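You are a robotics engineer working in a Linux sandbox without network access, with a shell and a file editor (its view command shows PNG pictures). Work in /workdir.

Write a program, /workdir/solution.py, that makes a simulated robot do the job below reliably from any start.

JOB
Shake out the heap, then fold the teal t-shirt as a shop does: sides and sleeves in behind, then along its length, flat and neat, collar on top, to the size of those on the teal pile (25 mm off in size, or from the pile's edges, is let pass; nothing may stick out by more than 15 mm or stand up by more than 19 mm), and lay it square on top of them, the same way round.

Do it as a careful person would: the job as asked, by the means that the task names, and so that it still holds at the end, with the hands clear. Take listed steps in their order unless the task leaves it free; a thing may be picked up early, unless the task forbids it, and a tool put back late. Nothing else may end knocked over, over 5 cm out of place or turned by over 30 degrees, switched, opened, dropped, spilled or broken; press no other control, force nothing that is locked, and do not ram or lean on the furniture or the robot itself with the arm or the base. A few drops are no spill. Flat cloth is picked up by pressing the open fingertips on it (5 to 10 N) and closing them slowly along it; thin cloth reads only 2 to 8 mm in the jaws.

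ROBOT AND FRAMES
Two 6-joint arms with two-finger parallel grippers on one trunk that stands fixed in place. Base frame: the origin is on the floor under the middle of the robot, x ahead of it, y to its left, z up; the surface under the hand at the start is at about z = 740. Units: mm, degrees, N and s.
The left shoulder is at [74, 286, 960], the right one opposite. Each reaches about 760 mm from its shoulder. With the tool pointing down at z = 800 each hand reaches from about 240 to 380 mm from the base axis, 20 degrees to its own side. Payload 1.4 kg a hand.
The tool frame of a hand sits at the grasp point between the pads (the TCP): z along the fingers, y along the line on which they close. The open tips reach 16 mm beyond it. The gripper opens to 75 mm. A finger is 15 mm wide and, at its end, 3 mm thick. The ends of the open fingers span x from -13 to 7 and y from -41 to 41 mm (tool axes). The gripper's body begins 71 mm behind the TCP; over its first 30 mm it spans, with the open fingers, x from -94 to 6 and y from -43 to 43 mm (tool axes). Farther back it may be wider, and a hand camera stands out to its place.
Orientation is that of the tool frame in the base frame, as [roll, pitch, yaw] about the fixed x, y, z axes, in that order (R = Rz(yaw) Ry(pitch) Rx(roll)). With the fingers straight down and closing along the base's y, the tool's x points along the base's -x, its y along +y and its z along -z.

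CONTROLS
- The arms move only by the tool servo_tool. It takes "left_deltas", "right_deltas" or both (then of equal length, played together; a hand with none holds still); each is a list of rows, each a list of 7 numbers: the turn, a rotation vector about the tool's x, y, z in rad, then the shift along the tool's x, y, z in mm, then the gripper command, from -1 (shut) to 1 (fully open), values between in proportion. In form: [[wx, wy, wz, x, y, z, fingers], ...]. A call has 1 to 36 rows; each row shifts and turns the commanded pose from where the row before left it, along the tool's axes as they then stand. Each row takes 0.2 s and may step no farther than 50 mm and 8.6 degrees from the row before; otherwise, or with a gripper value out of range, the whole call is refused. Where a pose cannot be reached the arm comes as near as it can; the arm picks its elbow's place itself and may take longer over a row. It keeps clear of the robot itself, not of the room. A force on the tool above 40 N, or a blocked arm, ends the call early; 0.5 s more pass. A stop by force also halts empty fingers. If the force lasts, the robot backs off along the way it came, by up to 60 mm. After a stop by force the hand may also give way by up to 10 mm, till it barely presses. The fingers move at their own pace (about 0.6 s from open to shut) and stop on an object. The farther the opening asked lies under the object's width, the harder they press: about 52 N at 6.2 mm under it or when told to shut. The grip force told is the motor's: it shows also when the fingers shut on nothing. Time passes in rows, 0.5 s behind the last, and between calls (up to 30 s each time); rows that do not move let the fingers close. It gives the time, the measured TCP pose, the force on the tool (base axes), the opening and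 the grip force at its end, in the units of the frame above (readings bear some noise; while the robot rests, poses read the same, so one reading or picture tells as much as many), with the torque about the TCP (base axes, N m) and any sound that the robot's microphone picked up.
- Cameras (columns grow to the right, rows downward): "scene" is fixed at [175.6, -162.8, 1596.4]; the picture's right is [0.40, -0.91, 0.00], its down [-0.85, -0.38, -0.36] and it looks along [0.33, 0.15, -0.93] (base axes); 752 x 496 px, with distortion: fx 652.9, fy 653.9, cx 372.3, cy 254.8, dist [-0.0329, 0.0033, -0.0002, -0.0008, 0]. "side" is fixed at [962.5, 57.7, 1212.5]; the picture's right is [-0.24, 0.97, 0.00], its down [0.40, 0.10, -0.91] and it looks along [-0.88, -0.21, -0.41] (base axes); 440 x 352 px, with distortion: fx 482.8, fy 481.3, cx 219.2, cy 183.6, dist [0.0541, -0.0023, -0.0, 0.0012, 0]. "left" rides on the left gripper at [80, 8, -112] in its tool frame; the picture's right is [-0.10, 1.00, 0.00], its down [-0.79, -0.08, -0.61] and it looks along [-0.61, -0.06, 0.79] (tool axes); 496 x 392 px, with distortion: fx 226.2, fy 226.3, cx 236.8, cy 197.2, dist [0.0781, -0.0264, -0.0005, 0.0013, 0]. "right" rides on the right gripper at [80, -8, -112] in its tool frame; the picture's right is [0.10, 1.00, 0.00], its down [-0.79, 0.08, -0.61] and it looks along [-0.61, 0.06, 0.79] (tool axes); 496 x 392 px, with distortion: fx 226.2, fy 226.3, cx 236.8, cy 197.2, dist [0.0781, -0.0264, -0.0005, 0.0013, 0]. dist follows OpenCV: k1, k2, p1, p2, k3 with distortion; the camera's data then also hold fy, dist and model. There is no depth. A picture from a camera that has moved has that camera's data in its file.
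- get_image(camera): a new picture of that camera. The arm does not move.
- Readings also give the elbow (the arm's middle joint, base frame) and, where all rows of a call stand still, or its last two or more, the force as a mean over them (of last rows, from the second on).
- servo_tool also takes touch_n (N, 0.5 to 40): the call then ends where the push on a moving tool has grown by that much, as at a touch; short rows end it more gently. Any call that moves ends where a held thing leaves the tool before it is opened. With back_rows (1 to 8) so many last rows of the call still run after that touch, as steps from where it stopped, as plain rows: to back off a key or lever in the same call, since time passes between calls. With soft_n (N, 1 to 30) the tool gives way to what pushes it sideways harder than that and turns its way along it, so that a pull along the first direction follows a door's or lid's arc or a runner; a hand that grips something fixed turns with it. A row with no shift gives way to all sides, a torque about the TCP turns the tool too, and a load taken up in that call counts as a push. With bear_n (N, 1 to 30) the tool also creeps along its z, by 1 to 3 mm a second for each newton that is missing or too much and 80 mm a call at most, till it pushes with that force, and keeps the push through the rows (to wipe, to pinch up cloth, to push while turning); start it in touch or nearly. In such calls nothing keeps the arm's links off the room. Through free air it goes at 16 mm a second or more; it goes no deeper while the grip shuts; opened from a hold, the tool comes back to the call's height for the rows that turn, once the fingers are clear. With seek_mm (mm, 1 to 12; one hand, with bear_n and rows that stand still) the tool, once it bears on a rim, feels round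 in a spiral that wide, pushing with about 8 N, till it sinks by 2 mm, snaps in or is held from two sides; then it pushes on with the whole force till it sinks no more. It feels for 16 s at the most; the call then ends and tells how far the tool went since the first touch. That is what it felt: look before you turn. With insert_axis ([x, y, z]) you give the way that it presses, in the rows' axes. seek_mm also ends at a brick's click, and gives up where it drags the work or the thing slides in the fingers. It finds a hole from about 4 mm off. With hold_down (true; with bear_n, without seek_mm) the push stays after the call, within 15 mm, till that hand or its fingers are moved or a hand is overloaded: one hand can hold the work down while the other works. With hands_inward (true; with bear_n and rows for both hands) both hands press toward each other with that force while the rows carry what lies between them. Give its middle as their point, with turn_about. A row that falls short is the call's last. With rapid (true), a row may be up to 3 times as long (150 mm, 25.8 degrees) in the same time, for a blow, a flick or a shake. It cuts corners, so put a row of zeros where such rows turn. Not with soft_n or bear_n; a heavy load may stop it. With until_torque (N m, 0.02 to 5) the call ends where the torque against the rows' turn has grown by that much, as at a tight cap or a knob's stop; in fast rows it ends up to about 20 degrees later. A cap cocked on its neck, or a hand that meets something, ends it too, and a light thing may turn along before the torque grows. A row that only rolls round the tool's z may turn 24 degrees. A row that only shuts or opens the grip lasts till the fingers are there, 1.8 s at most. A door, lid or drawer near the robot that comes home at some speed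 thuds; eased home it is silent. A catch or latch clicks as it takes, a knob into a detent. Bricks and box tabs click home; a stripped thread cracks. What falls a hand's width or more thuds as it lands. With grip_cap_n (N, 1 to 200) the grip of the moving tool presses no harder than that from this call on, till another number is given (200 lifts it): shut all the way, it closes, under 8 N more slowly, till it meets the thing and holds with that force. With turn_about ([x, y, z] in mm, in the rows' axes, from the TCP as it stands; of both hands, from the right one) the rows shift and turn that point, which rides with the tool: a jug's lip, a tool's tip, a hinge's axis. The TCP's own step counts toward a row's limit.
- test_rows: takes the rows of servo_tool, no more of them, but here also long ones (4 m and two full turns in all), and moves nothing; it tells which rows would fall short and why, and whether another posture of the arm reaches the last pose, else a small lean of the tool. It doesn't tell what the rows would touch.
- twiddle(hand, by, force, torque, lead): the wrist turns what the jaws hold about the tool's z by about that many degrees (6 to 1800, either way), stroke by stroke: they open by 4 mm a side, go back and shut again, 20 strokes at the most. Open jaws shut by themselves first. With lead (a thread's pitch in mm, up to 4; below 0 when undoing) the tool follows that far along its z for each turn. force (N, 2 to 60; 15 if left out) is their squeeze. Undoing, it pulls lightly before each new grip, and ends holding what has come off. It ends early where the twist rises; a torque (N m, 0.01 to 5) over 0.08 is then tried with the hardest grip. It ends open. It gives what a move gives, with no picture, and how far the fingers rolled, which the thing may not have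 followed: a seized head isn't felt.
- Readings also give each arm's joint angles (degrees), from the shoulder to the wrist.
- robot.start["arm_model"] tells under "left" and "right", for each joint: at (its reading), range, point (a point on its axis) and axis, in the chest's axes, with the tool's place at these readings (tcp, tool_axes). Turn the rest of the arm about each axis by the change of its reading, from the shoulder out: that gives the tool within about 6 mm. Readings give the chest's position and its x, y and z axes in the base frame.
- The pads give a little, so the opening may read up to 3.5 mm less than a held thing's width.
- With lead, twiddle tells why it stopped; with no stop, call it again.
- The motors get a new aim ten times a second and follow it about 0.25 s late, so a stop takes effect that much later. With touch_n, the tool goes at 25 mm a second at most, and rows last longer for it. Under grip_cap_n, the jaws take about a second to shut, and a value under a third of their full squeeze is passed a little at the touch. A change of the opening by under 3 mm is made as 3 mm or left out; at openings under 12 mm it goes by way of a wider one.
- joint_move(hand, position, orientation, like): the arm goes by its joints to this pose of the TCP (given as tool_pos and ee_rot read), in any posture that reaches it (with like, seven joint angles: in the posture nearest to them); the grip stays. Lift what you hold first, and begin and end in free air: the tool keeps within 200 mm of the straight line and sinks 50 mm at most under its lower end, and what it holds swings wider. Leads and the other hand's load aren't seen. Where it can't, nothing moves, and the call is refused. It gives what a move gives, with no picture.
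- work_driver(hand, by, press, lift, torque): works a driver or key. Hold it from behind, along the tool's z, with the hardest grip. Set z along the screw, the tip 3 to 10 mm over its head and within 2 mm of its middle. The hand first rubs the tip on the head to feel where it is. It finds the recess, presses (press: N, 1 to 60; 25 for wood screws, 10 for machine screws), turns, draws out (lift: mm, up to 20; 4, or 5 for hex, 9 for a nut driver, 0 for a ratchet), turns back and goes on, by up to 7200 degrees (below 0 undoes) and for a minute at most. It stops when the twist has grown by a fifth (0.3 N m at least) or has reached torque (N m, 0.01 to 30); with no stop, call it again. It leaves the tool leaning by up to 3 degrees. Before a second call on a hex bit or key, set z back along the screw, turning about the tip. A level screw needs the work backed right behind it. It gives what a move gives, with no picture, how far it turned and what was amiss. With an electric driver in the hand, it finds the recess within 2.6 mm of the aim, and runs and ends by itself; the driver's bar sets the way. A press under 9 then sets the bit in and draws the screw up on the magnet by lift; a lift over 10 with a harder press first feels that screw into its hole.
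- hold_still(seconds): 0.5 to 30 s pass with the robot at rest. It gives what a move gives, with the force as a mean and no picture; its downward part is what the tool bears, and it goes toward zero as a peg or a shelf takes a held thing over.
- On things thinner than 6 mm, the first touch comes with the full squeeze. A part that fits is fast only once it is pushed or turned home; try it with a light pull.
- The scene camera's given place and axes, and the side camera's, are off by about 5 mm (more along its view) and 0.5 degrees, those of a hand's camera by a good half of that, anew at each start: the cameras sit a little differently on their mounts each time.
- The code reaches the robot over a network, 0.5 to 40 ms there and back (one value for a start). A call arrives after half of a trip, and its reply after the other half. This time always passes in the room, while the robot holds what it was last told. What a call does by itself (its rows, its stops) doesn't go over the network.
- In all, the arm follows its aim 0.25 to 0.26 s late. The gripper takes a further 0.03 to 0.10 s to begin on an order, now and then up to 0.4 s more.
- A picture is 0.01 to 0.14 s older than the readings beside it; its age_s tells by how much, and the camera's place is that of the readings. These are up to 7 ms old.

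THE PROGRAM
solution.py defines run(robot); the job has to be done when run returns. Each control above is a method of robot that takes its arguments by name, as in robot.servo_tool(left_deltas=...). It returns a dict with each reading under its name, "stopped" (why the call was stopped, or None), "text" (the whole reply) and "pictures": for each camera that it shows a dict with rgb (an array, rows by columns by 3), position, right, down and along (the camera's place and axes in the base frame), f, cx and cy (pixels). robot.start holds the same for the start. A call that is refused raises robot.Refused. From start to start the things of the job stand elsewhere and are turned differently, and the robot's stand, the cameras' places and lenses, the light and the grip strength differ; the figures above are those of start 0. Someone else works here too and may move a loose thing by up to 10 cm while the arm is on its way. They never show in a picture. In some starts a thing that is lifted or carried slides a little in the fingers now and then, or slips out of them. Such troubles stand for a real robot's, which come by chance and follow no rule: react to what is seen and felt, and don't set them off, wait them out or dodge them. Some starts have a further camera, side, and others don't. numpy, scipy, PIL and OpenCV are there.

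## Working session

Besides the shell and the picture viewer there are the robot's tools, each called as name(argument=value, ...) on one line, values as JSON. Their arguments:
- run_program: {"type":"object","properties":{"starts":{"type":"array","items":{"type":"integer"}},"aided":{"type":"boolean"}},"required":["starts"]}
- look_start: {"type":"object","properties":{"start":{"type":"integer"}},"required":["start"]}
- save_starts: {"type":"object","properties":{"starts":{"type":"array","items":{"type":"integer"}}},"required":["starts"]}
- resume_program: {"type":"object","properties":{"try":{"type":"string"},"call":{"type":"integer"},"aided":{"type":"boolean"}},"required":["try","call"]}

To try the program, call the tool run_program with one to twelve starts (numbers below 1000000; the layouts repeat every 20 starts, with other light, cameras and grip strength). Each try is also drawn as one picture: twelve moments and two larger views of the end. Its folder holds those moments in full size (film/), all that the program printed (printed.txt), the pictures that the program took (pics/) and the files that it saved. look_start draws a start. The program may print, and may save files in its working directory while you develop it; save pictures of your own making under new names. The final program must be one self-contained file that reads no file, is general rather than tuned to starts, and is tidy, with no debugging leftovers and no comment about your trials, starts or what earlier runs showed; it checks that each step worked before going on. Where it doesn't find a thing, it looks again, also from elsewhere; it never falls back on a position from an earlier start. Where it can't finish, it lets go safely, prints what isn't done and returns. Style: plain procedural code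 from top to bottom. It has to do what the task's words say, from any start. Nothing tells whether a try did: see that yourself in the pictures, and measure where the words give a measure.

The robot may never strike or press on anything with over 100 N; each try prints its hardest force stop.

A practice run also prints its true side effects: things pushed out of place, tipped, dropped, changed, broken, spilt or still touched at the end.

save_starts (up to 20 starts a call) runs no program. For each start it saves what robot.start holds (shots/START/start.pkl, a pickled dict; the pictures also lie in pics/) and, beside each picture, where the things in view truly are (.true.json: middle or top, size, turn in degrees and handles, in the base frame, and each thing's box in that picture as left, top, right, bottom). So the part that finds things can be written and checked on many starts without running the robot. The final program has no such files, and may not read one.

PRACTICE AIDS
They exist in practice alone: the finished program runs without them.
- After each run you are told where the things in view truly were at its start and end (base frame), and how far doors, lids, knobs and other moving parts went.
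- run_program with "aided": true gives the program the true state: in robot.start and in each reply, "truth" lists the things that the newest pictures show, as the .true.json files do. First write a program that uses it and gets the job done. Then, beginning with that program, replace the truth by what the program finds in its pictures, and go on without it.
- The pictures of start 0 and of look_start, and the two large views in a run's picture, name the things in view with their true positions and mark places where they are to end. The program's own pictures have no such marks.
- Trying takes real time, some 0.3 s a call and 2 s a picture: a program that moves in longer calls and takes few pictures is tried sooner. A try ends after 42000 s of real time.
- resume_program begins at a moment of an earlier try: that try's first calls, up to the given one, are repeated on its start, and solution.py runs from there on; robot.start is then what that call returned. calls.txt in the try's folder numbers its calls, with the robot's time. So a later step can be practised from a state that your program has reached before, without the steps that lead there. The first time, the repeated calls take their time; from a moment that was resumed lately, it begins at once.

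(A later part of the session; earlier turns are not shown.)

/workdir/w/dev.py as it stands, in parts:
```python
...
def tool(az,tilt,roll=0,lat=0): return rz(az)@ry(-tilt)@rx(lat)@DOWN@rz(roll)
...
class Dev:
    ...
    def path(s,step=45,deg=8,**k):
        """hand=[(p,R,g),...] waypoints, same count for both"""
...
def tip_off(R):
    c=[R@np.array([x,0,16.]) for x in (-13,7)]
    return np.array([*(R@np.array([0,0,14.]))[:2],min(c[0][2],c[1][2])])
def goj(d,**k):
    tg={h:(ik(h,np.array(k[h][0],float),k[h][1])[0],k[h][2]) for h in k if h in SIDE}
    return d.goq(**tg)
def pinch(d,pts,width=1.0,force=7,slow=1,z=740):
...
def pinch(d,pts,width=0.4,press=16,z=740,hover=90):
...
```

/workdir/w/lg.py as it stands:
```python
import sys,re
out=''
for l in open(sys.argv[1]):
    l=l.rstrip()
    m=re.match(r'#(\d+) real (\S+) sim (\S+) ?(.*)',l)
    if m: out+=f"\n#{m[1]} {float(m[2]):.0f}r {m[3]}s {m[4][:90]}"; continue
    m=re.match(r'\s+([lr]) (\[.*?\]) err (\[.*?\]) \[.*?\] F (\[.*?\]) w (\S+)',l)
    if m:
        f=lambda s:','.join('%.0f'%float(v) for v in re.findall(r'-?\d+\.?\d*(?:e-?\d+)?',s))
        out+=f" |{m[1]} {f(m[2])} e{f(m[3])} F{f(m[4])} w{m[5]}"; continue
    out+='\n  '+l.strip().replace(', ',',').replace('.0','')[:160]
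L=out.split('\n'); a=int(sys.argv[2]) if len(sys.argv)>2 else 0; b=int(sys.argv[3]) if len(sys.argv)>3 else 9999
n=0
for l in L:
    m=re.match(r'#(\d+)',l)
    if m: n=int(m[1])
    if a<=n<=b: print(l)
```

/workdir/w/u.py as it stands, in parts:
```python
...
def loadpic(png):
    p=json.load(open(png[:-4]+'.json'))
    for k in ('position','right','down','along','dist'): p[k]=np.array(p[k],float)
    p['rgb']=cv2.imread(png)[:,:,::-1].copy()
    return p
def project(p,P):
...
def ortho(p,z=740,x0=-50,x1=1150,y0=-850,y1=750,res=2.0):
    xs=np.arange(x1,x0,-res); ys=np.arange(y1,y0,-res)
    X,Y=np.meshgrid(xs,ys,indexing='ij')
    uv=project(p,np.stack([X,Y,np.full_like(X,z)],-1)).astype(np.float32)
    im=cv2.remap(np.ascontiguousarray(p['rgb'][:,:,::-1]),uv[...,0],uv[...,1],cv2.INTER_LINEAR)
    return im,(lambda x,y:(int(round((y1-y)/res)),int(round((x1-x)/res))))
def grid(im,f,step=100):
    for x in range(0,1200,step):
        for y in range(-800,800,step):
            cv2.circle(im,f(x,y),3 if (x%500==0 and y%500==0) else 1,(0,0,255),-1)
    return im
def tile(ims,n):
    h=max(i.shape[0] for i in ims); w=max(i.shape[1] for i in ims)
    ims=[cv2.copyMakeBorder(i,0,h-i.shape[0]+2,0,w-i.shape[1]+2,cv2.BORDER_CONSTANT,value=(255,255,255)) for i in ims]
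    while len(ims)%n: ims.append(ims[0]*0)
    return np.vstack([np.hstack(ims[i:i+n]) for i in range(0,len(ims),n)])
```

View /workdir/runs/007_start3/film.png

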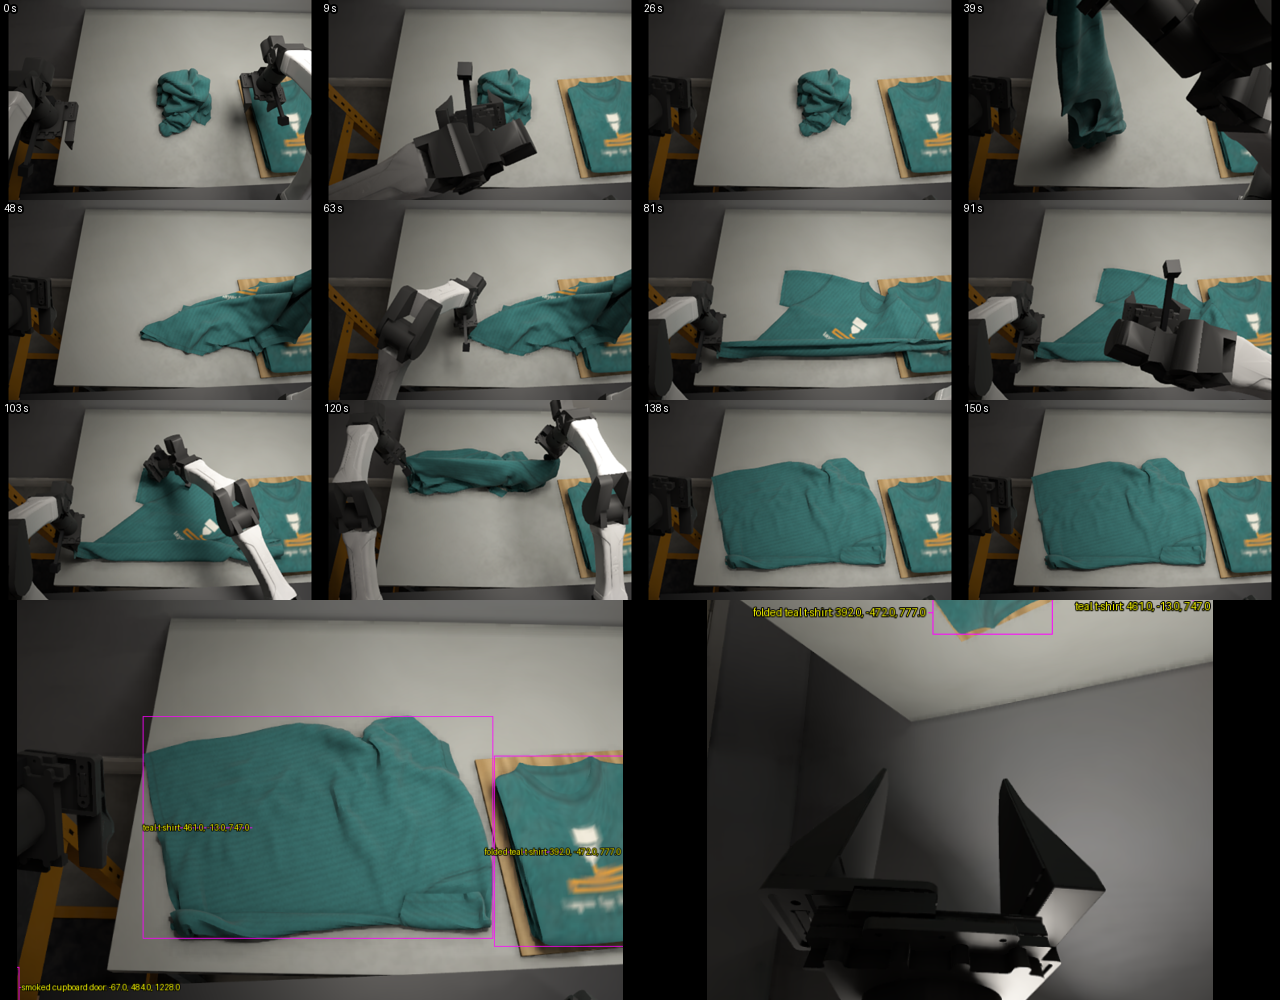

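```bash
cd /workdir; ls runs/007_start31; head -c 2500 runs/007_start31/calls.txt; sed -n 1,60p runs/007_start31/log.txt | cut -c1-200 | sed -n 20,40p
```

```text
calls.txt
film
film.png
log.txt
pics
printed.txt
solution.py
1 0.8 s servo_tool
2 1.9 s servo_tool
3 4.2 s servo_tool
4 4.2 s get_image
5 9.2 s servo_tool
6 9.2 s get_image
7 14.2 s servo_tool
8 20.1 s servo_tool
9 20.1 s get_image
10 26.1 s servo_tool
11 28.7 s servo_tool
12 30.2 s servo_tool
13 31.3 s servo_tool
14 34.6 s servo_tool
15 38.1 s servo_tool
16 39.1 s servo_tool
17 40.2 s servo_tool
18 40.2 s get_image
19 45.2 s servo_tool
20 45.2 s get_image
21 50.1 s servo_tool
22 53.5 s servo_tool
23 54.8 s servo_tool
24 55.7 s servo_tool
25 56.9 s servo_tool
26 60.6 s servo_tool
27 62.9 s servo_tool
28 64.2 s servo_tool
29 66.3 s servo_tool
30 67.5 s servo_tool
31 69.4 s servo_tool
32 69.4 s get_image
33 71.8 s servo_tool
34 71.8 s get_image
35 77.9 s servo_tool
    r [465.3, -185.9, 1058.2] err [  60.2 -202.9  158.6] [  8.3 -13.7 -32.3] F [-3.4, -0.3, -3.0] w 53.0
#12 real 1.2 sim 30.2 
    r [523.4, -169.8, 913.3] err [ 105.6 -198.9  173.1] [  8.4 -14.  -32. ] F [-0.6, 0.7, 0.6] w 53.0
#13 real 0.9 sim 31.3 
    r [523.8, -169.8, 910.5] err [ 106.  -198.9  170.3] [  8.5 -13.9 -31.9] F [0.7, -0.9, 0.6] w 0.0
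    T [[525, 49, 744], [552, -55, 742], [408, 36, 752], [593, 24, 741]] neck [501.0, -154.0, 745.0] open 0.12 top 884.0
#14 real 2.5 sim 34.6 
    r [436.2, -168.1, 1259.3] err [  86.2 -228.1 -260.7] [-41.3  57.4 -31.1] F [-1.0, -1.1, -0.5] w 0.0
    T [[525, 49, 744], [552, -55, 742], [408, 36, 752], [593, 24, 741]] neck [501.0, -154.0, 745.0] open 0.12 top 884.0
#15 real 2.7 sim 38.1 
    r [436.9, -166.2, 1259.3] err [  86.9 -226.2 -260.7] [-40.5  57.3 -31.7] F [-2.2, 0.4, -2.5] w 0.0
    T [[525, 49, 744], [552, -55, 742], [408, 36, 752], [593, 24, 741]] neck [501.0, -154.0, 745.0] open 0.12 top 884.0
#16 real 0.6 sim 39.1 
    r [435.8, -168.4, 1257.8] err [ 35.8 251.6 107.8] [ -0.2 -22.6  32.7] F [-0.9, 0.6, -2.1] w 0.0
#17 real 0.6 sim 40.2 
    l [270.6, 270.9, 1187.8] err [-0.5  0.6  0.1] [ 0.7 -0.  -0.2] F [0.7, -0.3, 1.4] w 75.0
#19 real 3.2 sim 45.2 
    l [305.3, 45.1, 1180.4] err [ 0.6  1.7 -1.7] [-0.1  0.5  0.3] F [-0.4, 0.8, -1.9] w 75.0
#21 real 3.3 sim 50.1 
    l [271.7, 271.4, 1187.7] err [ 0.6  1.1 -0. ] [ 0.6  0.  -0.3] F [-0.2, -0.9, -1.0] w 75.0
SURVEY tip 21
```

View /workdir/runs/007_start31/film.png

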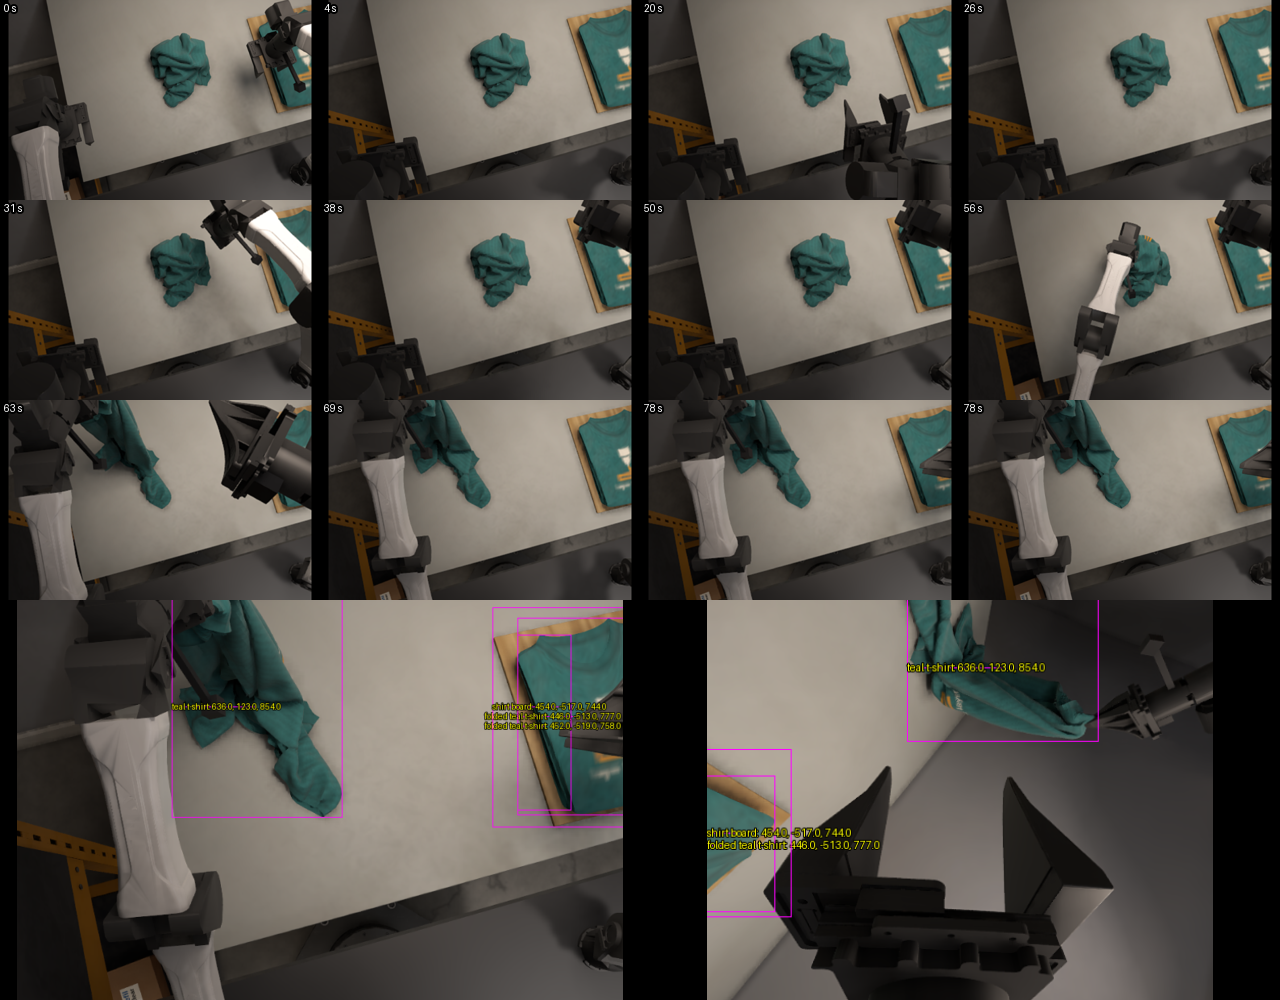

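```bash
cd /workdir; python3 w/lg.py runs/007_start3/log.txt 10 70 | cut -c1-190
cat > solution.py <<'E'
import sys; sys.path.insert(0,'/workdir/w')
from dev import *
def run(robot):
    d=Dev(robot)
    print(robot.start.keys())
    try:
        pinch(d,{'right':(np.array([418.,30.]),-33-90+0*57)},hover=150) if 0 else None
        R=tool(57,2); p=np.array([418,30,740.])-tip_off(R)
        r=goj(d,right=(p+[0,0,150],R,0.4)); print(r['text'])
    except Exception as e: print(repr(e))
E
```

```text
#10 4r 26.4s  |r 236,-424,1187 e1,-2,-1 F0,0,-2 w75.0
  SURVEY heap 10
  T [[500,20,744],[521,-86,742],[382,13,752],[566,-8,741]] neck [465,-182,745] open 0.12 top 884
  grasp right [392.   6. 756.] az 54 tilt 0 dev 0
#11 3r 30.4s  |r 391,6,910 e-1,-0,4 F1,1,1 w53.1
#12 8r 31.9s  |r 394,9,761 e3,3,21 F-4,-2,7 w52.9
#13 17r 33.3s  |r 400,8,761 e8,2,21 F0,0,8 w2.4
  T [[500,20,744],[521,-86,742],[394,2,750],[566,-9,741]] neck [465,-182,745] open 0.11 top 884
#14 81r 39.2s  |r 355,66,1506 e5,6,-14 F-1,-2,-6 w2.2
  T [[343,134,742],[333,30,959],[353,73,1510],[379,12,808]] neck [276,122,1139] open 07 top 1527
#15 30r 42.3s  |r 352,62,1514 e2,2,-6 F0,0,0 w2.2
  T [[353,113,746],[345,18,969],[349,70,1518],[387,5,818]] neck [278,110,1146] open 06 top 1535
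#16 41r 46.4s  |r 398,-418,1150 e-2,2,-0 F-2,2,-3 w2.2
#17 13r 47.5s  |l 271,272,1189 e-0,1,1 F-0,-1,-0 w75.0
#19 51r 52.5s  |l 304,47,1180 e-1,3,-2 F-0,3,-2 w75.0
#21 56r 57.5s  |l 271,271,1189 e-0,0,2 F0,-1,1 w75.0
  SURVEY tip 21
  T [[367,80,742],[414,-204,745],[394,-424,1141],[407,-73,741]] neck [303,-365,789] open 0.24 top 1149
  far corner 0
  grasp left [369.  65. 756.] az 7 tilt 0 dev 0
#22 36r 60.5s  |l 365,70,850 e-3,5,4 F-3,2,-1 w53.1
#23 19r 61.8s  |l 370,64,761 e1,-1,21 F-1,2,7 w52.9
#24 20r 63.2s  |l 372,56,760 e4,-9,20 F-1,1,5 w3.2
  T [[355,58,753],[414,-203,745],[394,-424,1141],[407,-73,741]] neck [302,-365,790] open 0.24 top 1149
#25 26r 65.3s  |l 366,63,894 e-3,-2,-6 F-1,0,-1 w3.2 |r 396,-418,1148 e-4,2,-2 F-1,1,-3 w2.2
#26 42r 69.8s  |l 522,268,1319 e2,-2,-11 F-1,-1,-3 w3.2 |r 518,-407,1324 e-2,3,-6 F-2,0,-2 w2.2
  w 680 gap 675
#27 8r 70.6s  |l 521,289,1323 e1,-6,-7 F-2,-2,-4 w3.2 |r 524,-427,1315 e4,8,-15 F-1,2,-3 w2.2
  w 730 gap 717
#28 12r 71.8s  |l 520,290,1323 e0,-10,-7 F-0,-2,-1 w3.2 |r 521,-465,1325 e1,15,-5 F-1,2,-3 w2.2
  w 780 gap 755
#29 12r 73.1s  |l 519,282,1323 e-1,-18,-7 F-0,-4,-1 w3.2 |r 527,-505,1326 e7,25,-4 F-1,4,-4 w2.2
  w 830 gap 787
  T [[519,268,1305],[519,-32,1054],[529,-513,1324],[544,49,892]] neck [530,-301,1005] open 0.1 top 1346
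#30 25r 75.4s  |l 522,281,1315 e2,-19,-15 F2,-3,1 w3.2 |r 532,-508,1316 e12,22,-14 F-1,4,-2 w2.2
  T [[521,266,1297],[523,-37,1044],[534,-516,1313],[653,46,910]] neck [628,-302,1014] open 0.23 top 1339
#31 54r 80.6s  |l 301,287,828 e1,-13,-2 F2,-2,-2 w3.1 |r 297,-514,827 e-3,16,-3 F2,1,-0 w2.2
  T [[283,288,822],[441,-29,742],[292,-511,816],[639,41,741]] neck [516,-311,750] open 0.5 top 836
#32 13r 81.8s  |r 298,-525,826 e-2,5,-4 F1,-0,-1 w48.9
#33 10r 82.9s  |r 299,-530,934 e-1,0,-6 F-2,1,-2 w48.9
#34 20r 85.2s  |r 234,-426,1186 e-0,-3,-2 F-1,-0,-2 w74.8
#36 53r 91.3s  |r 306,-46,1179 e1,-3,-3 F-0,1,1 w74.8
#38 50r 97.3s  |r 236,-423,1187 e1,-1,-0 F2,1,1 w74.8
  SURVEY second 38
  T [[283,296,822],[447,-8,741],[304,-395,800],[649,46,741]] neck [499,-297,743] open 0.51 top 836
  grasp right [635.  40. 756.] az -302 tilt 50 dev -55
#39 34r 101.8s  |r 631,29,854 e1,-2,8 F-2,-2,1 w52.8
#40 10r 103.2s  |r 635,33,756 e5,2,17 F-0,0,1 w52.8
#41 23r 105.1s  |r 636,34,755 e6,4,15 F-1,0,2 w3.2
  T [[283,296,822],[447,-8,742],[304,-395,800],[646,49,747]] neck [500,-296,743] open 0.51 top 836
#42 31r 107.7s  |l 329,248,949 e-1,-2,-1 F-3,1,-1 w3.1 |r 633,34,884 e-2,-6,-16 F-1,-2,-1 w2.9
#43 43r 112.1s  |l 329,279,1390 e-1,-1,-10 F0,-2,1 w3.1 |r 334,-195,1390 e4,5,-10 F1,-0,3 w2.9
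  w 480 gap 474
#44 12r 113.4s  |l 329,294,1394 e-1,-6,-6 F0,-2,-1 w3.1 |r 332,-220,1394 e2,10,-6 F-1,3,-3 w2.9
  w 530 gap 515
#45 10r 114.5s  |l 326,286,1393 e-4,-14,-7 F0,-5,-3 w3.1 |r 335,-259,1392 e5,21,-8 F-0,6,1 w2.9
  w 580 gap 546
  T [[326,278,1374],[346,308,996],[292,-78,772],[349,-248,1399]] neck [312,-233,1044] open 0.11 top 1417
#46 26r 117.4s  |l 324,285,1398 e-6,-15,-2 F-1,-5,-1 w3.1 |r 330,-259,1399 e0,21,-1 F0,3,-2 w2.9
  T [[324,277,1379],[347,317,1001],[288,-76,785],[344,-248,1407]] neck [304,-237,1051] open 0.11 top 1425
#47 25r 119.9s  |l 596,278,888 e-4,-22,-12 F-1,-3,-1 w3.1 |r 600,-258,892 e-0,22,-8 F3,4,-0 w2.9
  T [[582,263,877],[709,313,742],[540,-89,741],[610,-249,872]] neck [596,-185,742] open 0.31 top 902
#48 45r 123.4s  |l 282,286,776 e2,-14,0 F3,-4,-1 w3.1 |r 286,-270,775 e6,10,0 F1,3,-1 w2.9
  T [[265,286,769],[626,358,742],[519,-92,741],[293,-266,752]] neck [559,-271,744] open 0.69 top 787
#49 10r 124.4s  |l 279,297,775 e-1,-3,-0 F1,-0,-0 w49.1 |r 280,-280,775 e-0,0,-0 F0,-1,-1 w48.9
#50 10r 125.5s  |l 278,299,883 e-2,-1,-2 F1,-0,-1 w49.1 |r 277,-280,882 e-3,-0,-3 F-0,-1,-2 w48.9
#51 2r 127.9s  |l 272,268,1186 e1,-2,-2 F1,1,2 w75.0 |r 235,-423,1186 e1,-0,-2 F-0,0,-2 w74.8
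#53 3r 132.9s  |l 305,47,1179 e0,4,-3 F-0,2,-1 w75.0
#55 3r 137.8s  |l 272,271,1189 e0,0,2 F0,-1,1 w75.0
#56 4r 143.8s  |r 306,-45,1180 e1,-2,-2 F0,0,-0 w74.8
#58 4r 149.9s  |r 235,-423,1187 e0,-1,-0 F-0,-0,-2 w74.8
  SURVEY flat 58
  T [[281,274,742],[618,360,742],[519,-92,741],[286,-267,750]] neck [559,-271,744] open 0.71 top 787
```

resume_program(try="007_start31", call=10, aided=true)

```text
start 31: the program ran to its end; ended at 29 s after 1 calls; force stops 0; side effects: none; picture: runs/008_start31/film.png
truly, at the start (base frame, mm): teal t-shirt middle [533.0, -44.0, 784.0], its own corners (two of the hem, then the upper outer ends) [[525.0, 49.0, 744.0], [552.0, -55.0, 742.0], [408.0, 36.0, 752.0], [593.0, 24.0, 741.0]], the middle of its top edge [501.0, -154.0, 745.0], 12% lying open; folded teal t-shirt middle [446.0, -513.0, 777.0], turned -91.0 degrees; folded teal t-shirt middle [452.0, -519.0, 758.0], turned -93.0 degrees; shirt board middle [454.0, -517.0, 744.0], turned -92.0 degrees
truly, at the end (base frame, mm): teal t-shirt middle [533.0, -44.0, 784.0], its own corners (two of the hem, then the upper outer ends) [[525.0, 49.0, 744.0], [552.0, -55.0, 742.0], [408.0, 36.0, 752.0], [593.0, 24.0, 741.0]], the middle of its top edge [501.0, -154.0, 745.0], 12% lying open; folded teal t-shirt middle [446.0, -513.0, 777.0], turned -91.0 degrees; folded teal t-shirt middle [452.0, -519.0, 758.0], turned -93.0 degrees
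dict_keys(['stopped', 'text', 'time_s', 'left_tool_pos', 'left_ee_rot', 'left_contact_force', 'left_moment', 'left_grip_width', 'left_grip_force', 'left_joint angles', 'left_elbow', 'right_tool_pos', 'right_ee_rot', 'right_contact_force', 'right_moment', 'right_grip_width', 'right_grip_force', 'right_joint angles', 'right_elbow', "right joints allow a turn about the tool's z of", 'chest position', 'chest axes', 'truth', 'pictures', 'arm_model'])
#1 real 1.8 sim 28.6 
    r [465.4, -188.7, 1062.3] err [  60.6 -205.9  162.8] [  8.6 -14.3 -32.6] F [-4.3, -1.4, -2.6] w 53.0
time_s: 28.6
left_tool_pos: [270.7, 271.1, 1187.7]
left_ee_rot: [179.0, 44.9, 171.1]
left_contact_force: [-0.1, -0.2, 1.0]
left_moment: [0.06, 0.04, 0.02]
left_grip_width: 75.0
left_grip_force: 0.1
left_joint angles: [8.4, -25.1, 0.0, 80.0, 80.1, 90.6, -0.4]
left_elbow: [-31.1, 313.0, 1199.1]
right_tool_pos: [465.4, -188.7, 1062.3]
right_ee_rot: [-177.2, 18.2, -155.3]
right_contact_force: [-4.3, -1.4, -2.6]
right_moment: [-0.04, -0.02, 0.0]
right_grip_width: 53.0
right_grip_force: 0.1
right_joint angles: [16.3, 33.6, 0.0, 40.7, 87.3, 90.2, -8.0]
right_elbow: [220.0, -253.1, 1179.9]
right hand out of reach, approached as far as the arm can: row 10 (row 10: joint 4 at its end (1 is at the shoulder); short by 11.0 mm and 2.0 degrees)
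right joints allow a turn about the tool's z of: [130.0, -110.0]
chest position: [0.0, 0.1, 959.9]
chest axes: [[1.0, 0.0001, 0.0], [-0.0001, 1.0, 0.0], [0.0, 0.0, 1.0]]
```

```bash
cd /workdir; ls runs/007_start3/pics | grep png; cat > w/v1.py <<'E'
import sys,glob; sys.path.insert(0,'w')
from u import *
fs=sorted(glob.glob('runs/007_start3/pics/*.png'))
sel=[f for f in fs if any(k in f for k in sys.argv[1:])]
ims=[]
for f in sel:
    p=loadpic(f); im,g=ortho(p,745,100,950,-700,500,1.5); ims.append(grid(im,g))
cv2.imwrite('w/v.png',tile(ims,2))
E
```

```text
000_left.png
000_right.png
000_scene.png
000_side.png
004_scene.png
006_left.png
012_right.png
025_scene.png
027_left.png
047_scene.png
050_right.png
070_scene.png
072_left.png
076_right.png
```

```bash
cd /workdir; python3 w/v1.py 047_ 050_ 070_ 072_
```

```text
(no output)
```

View /workdir/w/v.png

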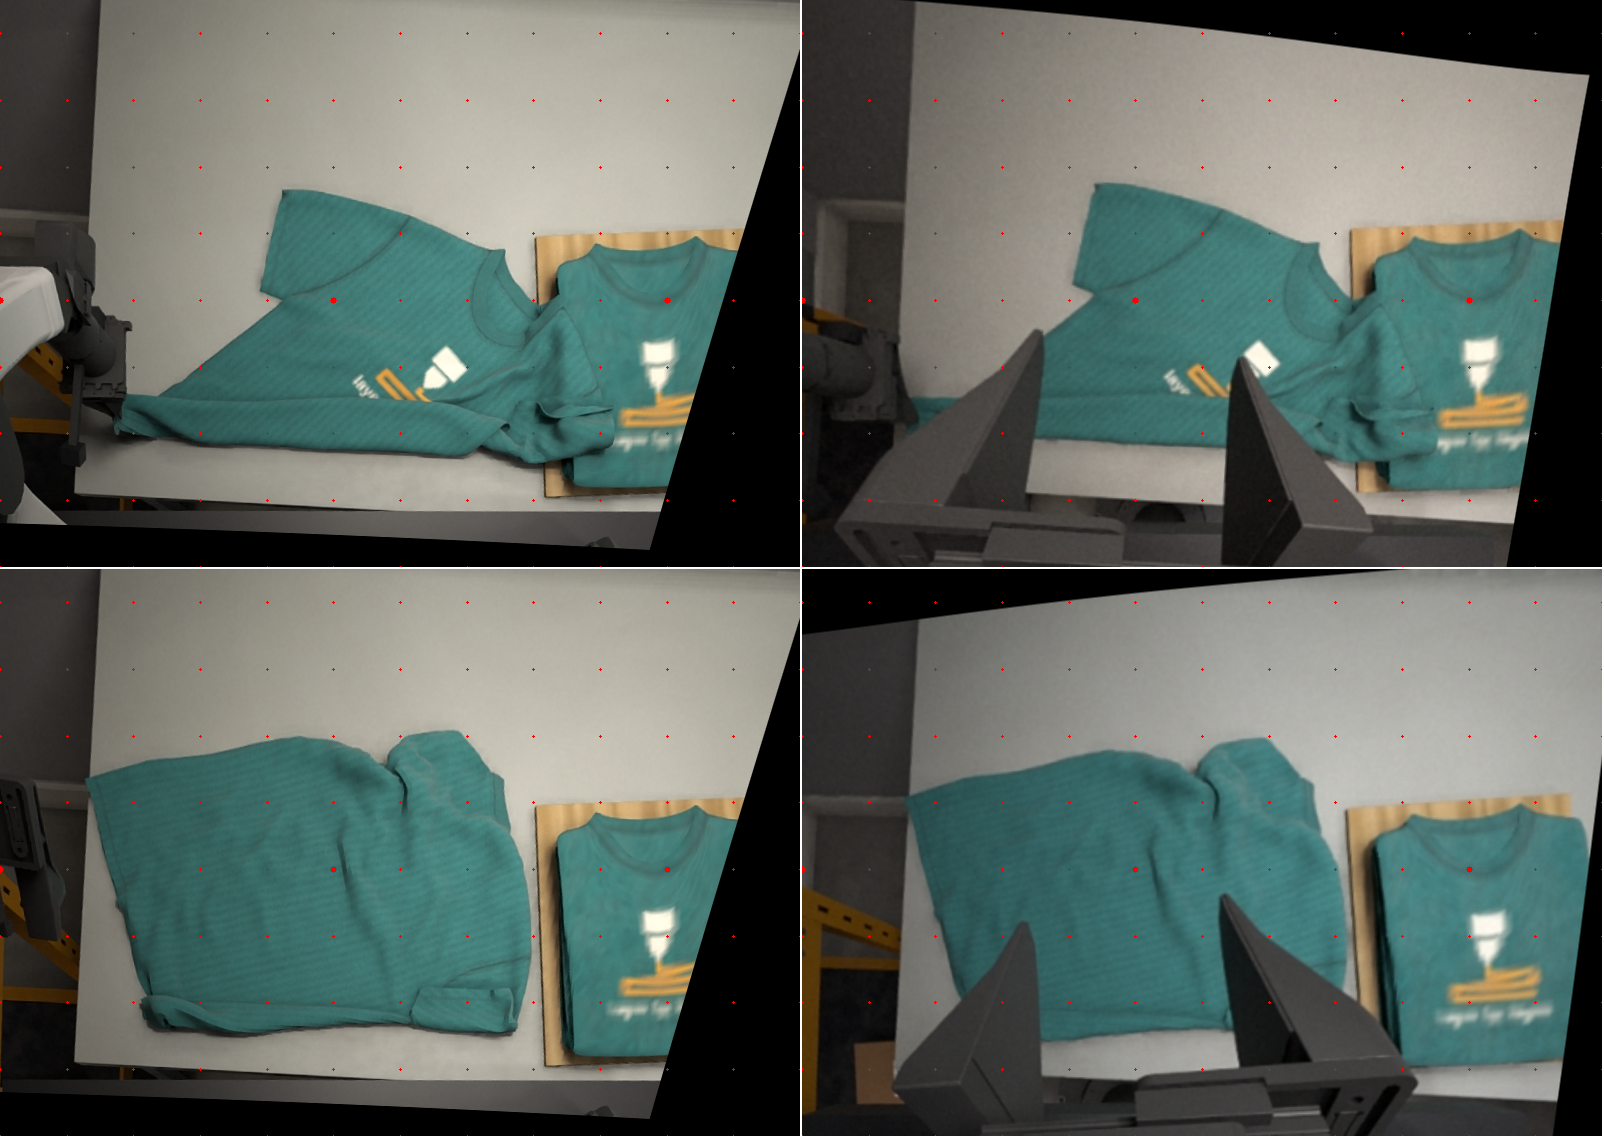

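```bash
cd /workdir; cat > w/v2.py <<'E'
import sys,glob,json; sys.path.insert(0,'w')
from u import *
ims=[]
for s in range(20):
    f=glob.glob(f'shots/{s}/pics/*scene.png')[0]
    p=loadpic(f); im,g=ortho(p,740,50,1050,-850,550,4.4); 
    for x,y in ((60,300),(60,-300)): cv2.circle(im,g(x,y),int(690/4.4),(0,255,255),1)
    cv2.putText(im,str(s),(5,20),0,0.7,(0,0,255),2); ims.append(im)
    T={}
    for j in glob.glob(f'shots/{s}/pics/*.true.json'):
        t=json.load(open(j)); t=t if isinstance(t,list) else t.get('things',t)
        for o in t: T[o['name']+str(round(o.get('centre',o.get('middle',[0,0,0]))[2]))]=o
    print(s,[(k[:12],[round(v) for v in o['centre'][:2]],o.get('turn_deg',o.get('turn'))) for k,o in T.items() if 'fold' in k or 'board' in k and 'shirt' in k])
cv2.imwrite('w/v.png',tile(ims,5))
E
python3 w/v2.py; cat shots/3/pics/000_scene.true.json | head -c 1500
```

```text
0 [('folded teal ', [355, -511], None), ('folded teal ', [360, -518], None), ('shirt board7', [362, -517], None)]
1 [('folded teal ', [357, -501], None), ('folded teal ', [362, -507], None), ('shirt board7', [364, -506], None)]
2 []
3 [('folded teal ', [392, -472], None), ('folded teal ', [398, -477], None), ('shirt board7', [400, -475], None)]
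4 []
5 []
6 [('folded teal ', [426, -487], None), ('folded teal ', [433, -492], None), ('shirt board7', [435, -491], None)]
7 [('folded teal ', [326, -578], None), ('folded teal ', [333, -583], None), ('shirt board7', [334, -582], None)]
8 [('folded teal ', [398, -516], None), ('folded teal ', [404, -522], None)]
9 []
10 []
11 [('folded teal ', [446, -513], None), ('folded teal ', [452, -519], None), ('shirt board7', [454, -517], None)]
12 [('folded teal ', [536, -378], None), ('folded teal ', [544, -382], None), ('shirt board7', [545, -380], None)]
13 [('folded teal ', [569, -344], None), ('folded teal ', [576, -347], None), ('shirt board7', [578, -345], None)]
14 [('folded teal ', [510, -378], None), ('folded teal ', [517, -383], None), ('shirt board7', [519, -381], None)]
15 [('folded teal ', [406, -522], None), ('folded teal ', [413, -527], None)]
16 []
17 [('folded teal ', [410, -528], None), ('folded teal ', [417, -533], None), ('shirt board7', [418, -531], None)]
18 []
19 []
{"time_s": 0.0, "things": [{"name": "teal t-shirt", "centre": [503.0, -74.0, 784.0], "corners": [[579.0, 12.0, 743.0], [362.0, -1.0, 747.0], [426.0, -179.0, 750.0], [575.0, -142.0, 801.0]], "top_z": 884.0, "own_corners": [[500.0, 20.0, 744.0], [521.0, -86.0, 742.0], [382.0, 13.0, 752.0], [566.0, -8.0, 741.0]], "lies_open": 0.12, "neck": [465.0, -182.0, 745.0], "box": [367, 168, 504, 339]}, {"name": "folded teal t-shirt", "centre": [392.0, -472.0, 777.0], "size": [286.0, 372.0, 20.0], "yaw": -86.0, "tilt": 0, "foot_top_z": [768.0, 787.0], "box": [596, 197, 758, 429]}, {"name": "folded teal t-shirt", "centre": [398.0, -477.0, 758.0], "size": [286.0, 372.0, 20.0], "yaw": -89.0, "tilt": 0, "foot_top_z": [748.0, 768.0], "box": [597, 218, 649, 422]}, {"name": "shirt board", "centre": [400.0, -475.0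, 744.0], "size": [320.0, 390.0, 8.0], "yaw": -88.0, "tilt": 0, "foot_top_z": [740.0, 748.0], "box": [567, 189, 716, 443]}, {"name": "smoked cupboard door", "centre": [-67.0, 484.0, 1228.0], "handles": [[-227.0, 468.0, 884.0]], "moves": "turns", "axis": [0.0, 0.0, 1.0], "pivot": [190.0, 465.0, 860.0], "now": 0.0, "shut_open": [0.0, 110.0], "box": [-15, 454, 2, 510]}]}
```

View /workdir/w/v.png

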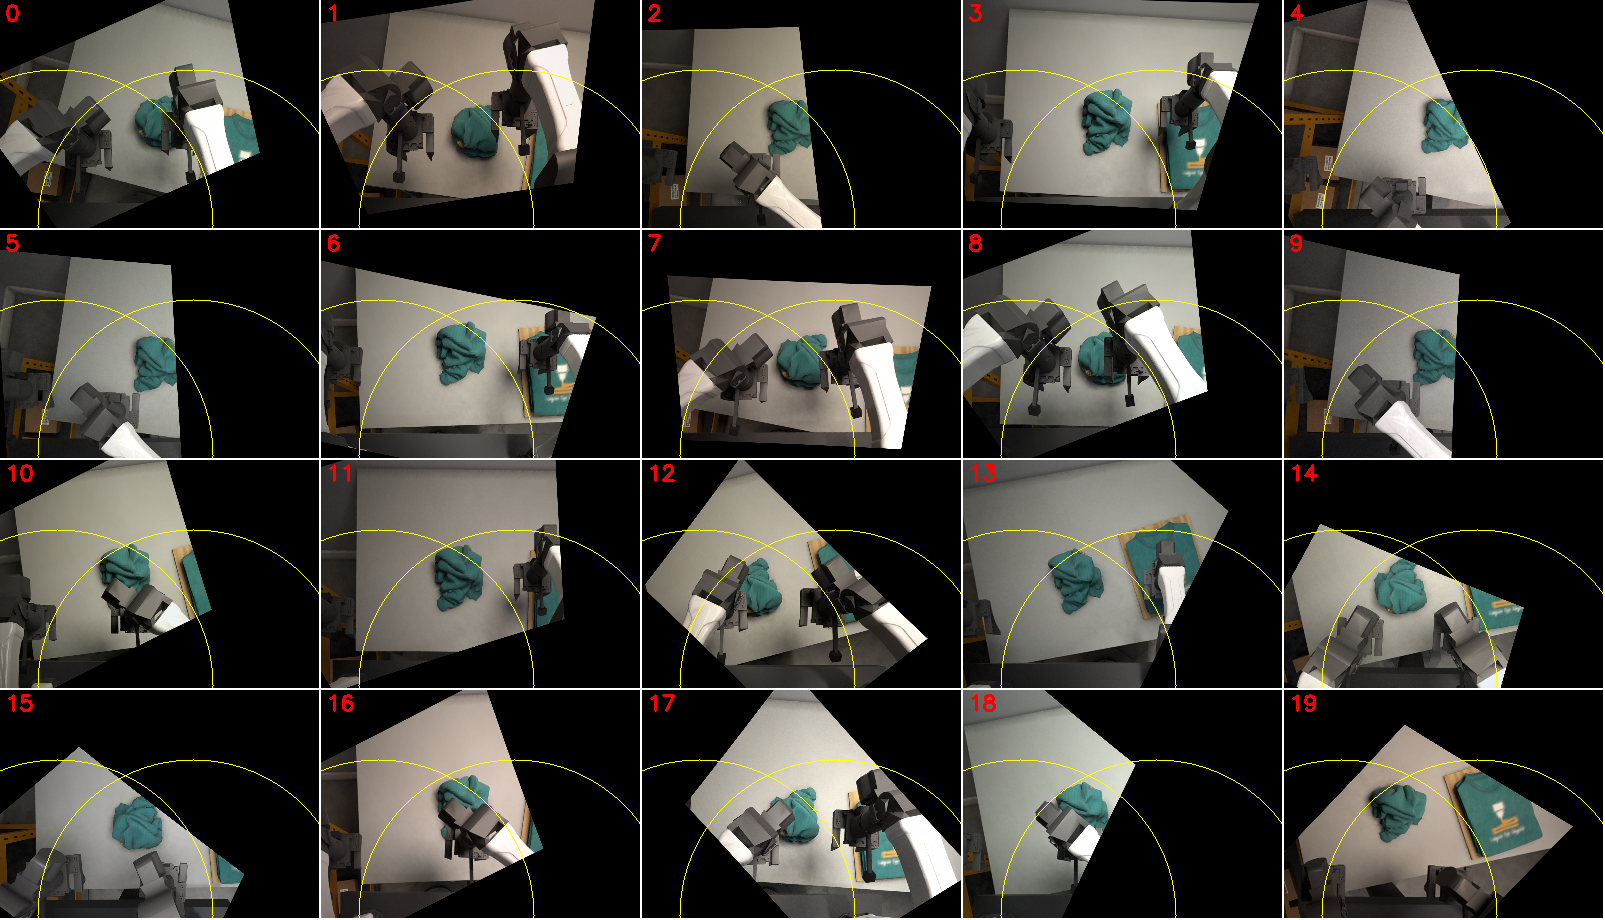

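```bash
cd /workdir; cat > w/v3.py <<'E'
import sys,glob; sys.path.insert(0,'w')
from u import *
for s in (3,31,51,71):
  for cam in ('left','right'):
    fs=[f for f in sorted(glob.glob(f'runs/007_start{s}/pics/*{cam}.png'))[1:]]
    ps=[loadpic(f) for f in fs]
    o=[cv2.cvtColor(ortho(p,740,300,1150,-900,600,2)[0],cv2.COLOR_BGR2GRAY).astype(np.float32) for p in ps]
    for f,p,a in zip(fs[1:],ps[1:],o[1:]):
        m=((a>0)&(o[0]>0)).astype(np.uint8); m=cv2.erode(m,np.ones((15,15),np.uint8)); m[170:,:]=0; m[120:,120:560]=0
        m[170:425,30:110]=cv2.erode(((a>0)&(o[0]>0)).astype(np.uint8),np.ones((15,15),np.uint8))[170:425,30:110]
        W=np.eye(2,3,dtype=np.float32)
        try:
            c,W=cv2.findTransformECC(o[0],a,W,cv2.MOTION_TRANSLATION,(3,100,1e-5),m,3)
            print(s,f[-14:],round(c,3),'shift mm',(W[:,2]*2).round(1),'cam',p['position'].round(),p['along'].round(3))
        except Exception as e: print(s,f,'fail')
E
python3 w/v3.py; cat w/surv.py | head -40
```

```text
3 s/027_left.png 0.999 shift mm [0.3 0.4] cam [ 281.   56. 1315.] [ 0.139 -0.07  -0.988]
3 s/072_left.png 0.999 shift mm [-0.1  0.1] cam [ 283.   56. 1315.] [ 0.137 -0.071 -0.988]
3 /050_right.png 0.909 shift mm [ 0.6 -1.7] cam [ 282.  -56. 1315.] [ 0.14   0.066 -0.988]
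3 /076_right.png 0.997 shift mm [ 0.6 -1.8] cam [ 282.  -54. 1315.] [ 0.145  0.064 -0.987]
31 s/025_left.png 1.0 shift mm [-0.1 -0.4] cam [ 282.   54. 1315.] [ 0.142 -0.068 -0.988]
31 /043_right.png 0.666 shift mm [11.  25.2] cam [ 261. -273. 1404.] [-0.176  0.923 -0.342]
51 s/025_left.png 1.0 shift mm [-2.2 -2.5] cam [ 281.   55. 1314.] [ 0.14  -0.07  -0.988]
51 /043_right.png 0.671 shift mm [ 23.8 -62.6] cam [ 229. -288. 1374.] [-0.063  0.946 -0.319]
71 s/025_left.png 0.998 shift mm [-2.9 -1.7] cam [ 282.   56. 1317.] [ 0.142 -0.071 -0.987]
71 runs/007_start71/pics/060_left.png fail
71 /042_right.png 0.453 shift mm [-19.2 -32.9] cam [ 296. -122. 1116.] [-0.427  0.815 -0.392]
71 /064_right.png 0.37 shift mm [-60.2  48.6] cam [   9. -137. 1275.] [-0.121  0.554 -0.824]
import sys,glob; sys.path.insert(0,'w')
from u import *
from dev import *
p0=loadpic('shots/0/pics/000_left.png')
def cam(hand,q):
    p,R=fk(hand,q); s=SIDE[hand]; c=dict(p0)
    c['position']=p+R@[80,8*s,-112]; c['right']=R@[-0.1*s,.995,0]; c['down']=R@[-.788,-.079*s,-.61]; c['along']=R@[-.607,-.061*s,.792]
    return c,p,R
M=np.ones((392,496),np.uint8)
cv2.fillPoly(M,[np.array([(178,150),(195,160),(198,255),(280,255),(280,150),(305,148),(425,262),(425,392),(25,392),(25,275)])],0)
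X,Y=np.meshgrid(np.arange(150,1000,30),np.arange(-750,451,30),indexing='ij'); P=np.stack([X,Y,X*0+740],-1).reshape(-1,3).astype(float)
wt=np.where((P[:,1]>-400)&(P[:,0]<850),1,0.4)
def qual(hand,q):
    c,p,R=cam(hand,q)
    if max(p[1],c['position'][1])>330 or min(p[0],c['position'][0])<170 or p[2]<980: return None
    uv=project(c,P); u=np.round(uv[:,0]).astype(int); v=np.round(uv[:,1]).astype(int)
    vis=(u>8)&(u<487)&(v>8)&(v<383); u2=np.clip(u if hand=='left' else 474-u,0,495)
    vis&=M[np.clip(v,0,391),u2]>0
    d=P-c['position']; r=np.linalg.norm(d,axis=1); cs=(d@c['along'])/r
    res=r/226*cs**1.5/np.sqrt(-d[:,2]/r)*(1+0.4*np.hypot(d[:,0],d[:,1])/-d[:,2])
    return np.where(vis,np.clip(1.25-res/8,0,1),0)
rng=np.random.default_rng(0); C={}
for h in SIDE:
    L=[]
    while len(L)<12000:
        q=np.array([rng.uniform(-75,5)*SIDE[h],rng.uniform(-25,50),rng.uniform(15,90),rng.uniform(70,85),rng.uniform(-45,45),rng.uniform(-112,112)]).round()
        a=qual(h,q)
        if a is not None: L.append((q,a.astype(np.float32)))
    C[h]=(np.array([l[0] for l in L]),np.array([l[1] for l in L]))
for hs in (['left','right'],['left','left','right','right'],['left','left'],['right','right']):
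    sel=[0]*len(hs)
    for it in range(5):
        for i,h in enumerate(hs):
            o=np.max([C[g][1][sel[j]] for j,g in enumerate(hs) if j!=i],0)
            sc=np.maximum(C[h][1],o)@wt; sel[i]=sc.argmax()
    a=np.max([C[g][1][sel[j]] for j,g in enumerate(hs)],0)
    print(hs,sc.max()/wt.sum(),'cover',((a>0)@wt)/wt.sum())
    for j,g in enumerate(hs): c,p,R=cam(g,C[g][0][sel[j]]); print('   ',g,C[g][0][sel[j]],c['position'].round(),p.round(),(C[g][1][sel[j]]>0)@wt/wt.sum())
```

```bash
cd /workdir; cat > w/v4.py <<'E'
import sys,glob; sys.path.insert(0,'w')
from u import *
p=loadpic('runs/007_start3/pics/047_scene.png')
# frame: origin armpit, a along the shirt
o=np.array([501,78.]); ang=np.radians(-51.0); a=np.array([np.cos(ang),np.sin(ang)]); b=np.array([-a[1],a[0]])
res=0.6
A,B=np.meshgrid(np.arange(360,-300,-res),np.arange(-420,170,res),indexing='ij')
P=np.concatenate([o+A[...,None]*a+B[...,None]*b,np.full(A.shape+(1,),743.)],-1)
uv=project(p,P).astype(np.float32); im=cv2.remap(np.ascontiguousarray(p['rgb'][:,:,::-1]),uv[...,0],uv[...,1],cv2.INTER_CUBIC)
im=np.clip(im*1.4,0,255).astype(np.uint8)
for aa in range(-300,360,50):
    for bb in range(-400,170,50): cv2.circle(im,(int((bb+420)/res),int((360-aa)/res)),3 if aa==0 or bb==0 else 1,(0,0,255),-1)
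cv2.imwrite('w/v.png',im)
E
python3 w/v4.py
```

```text
(no output)
```

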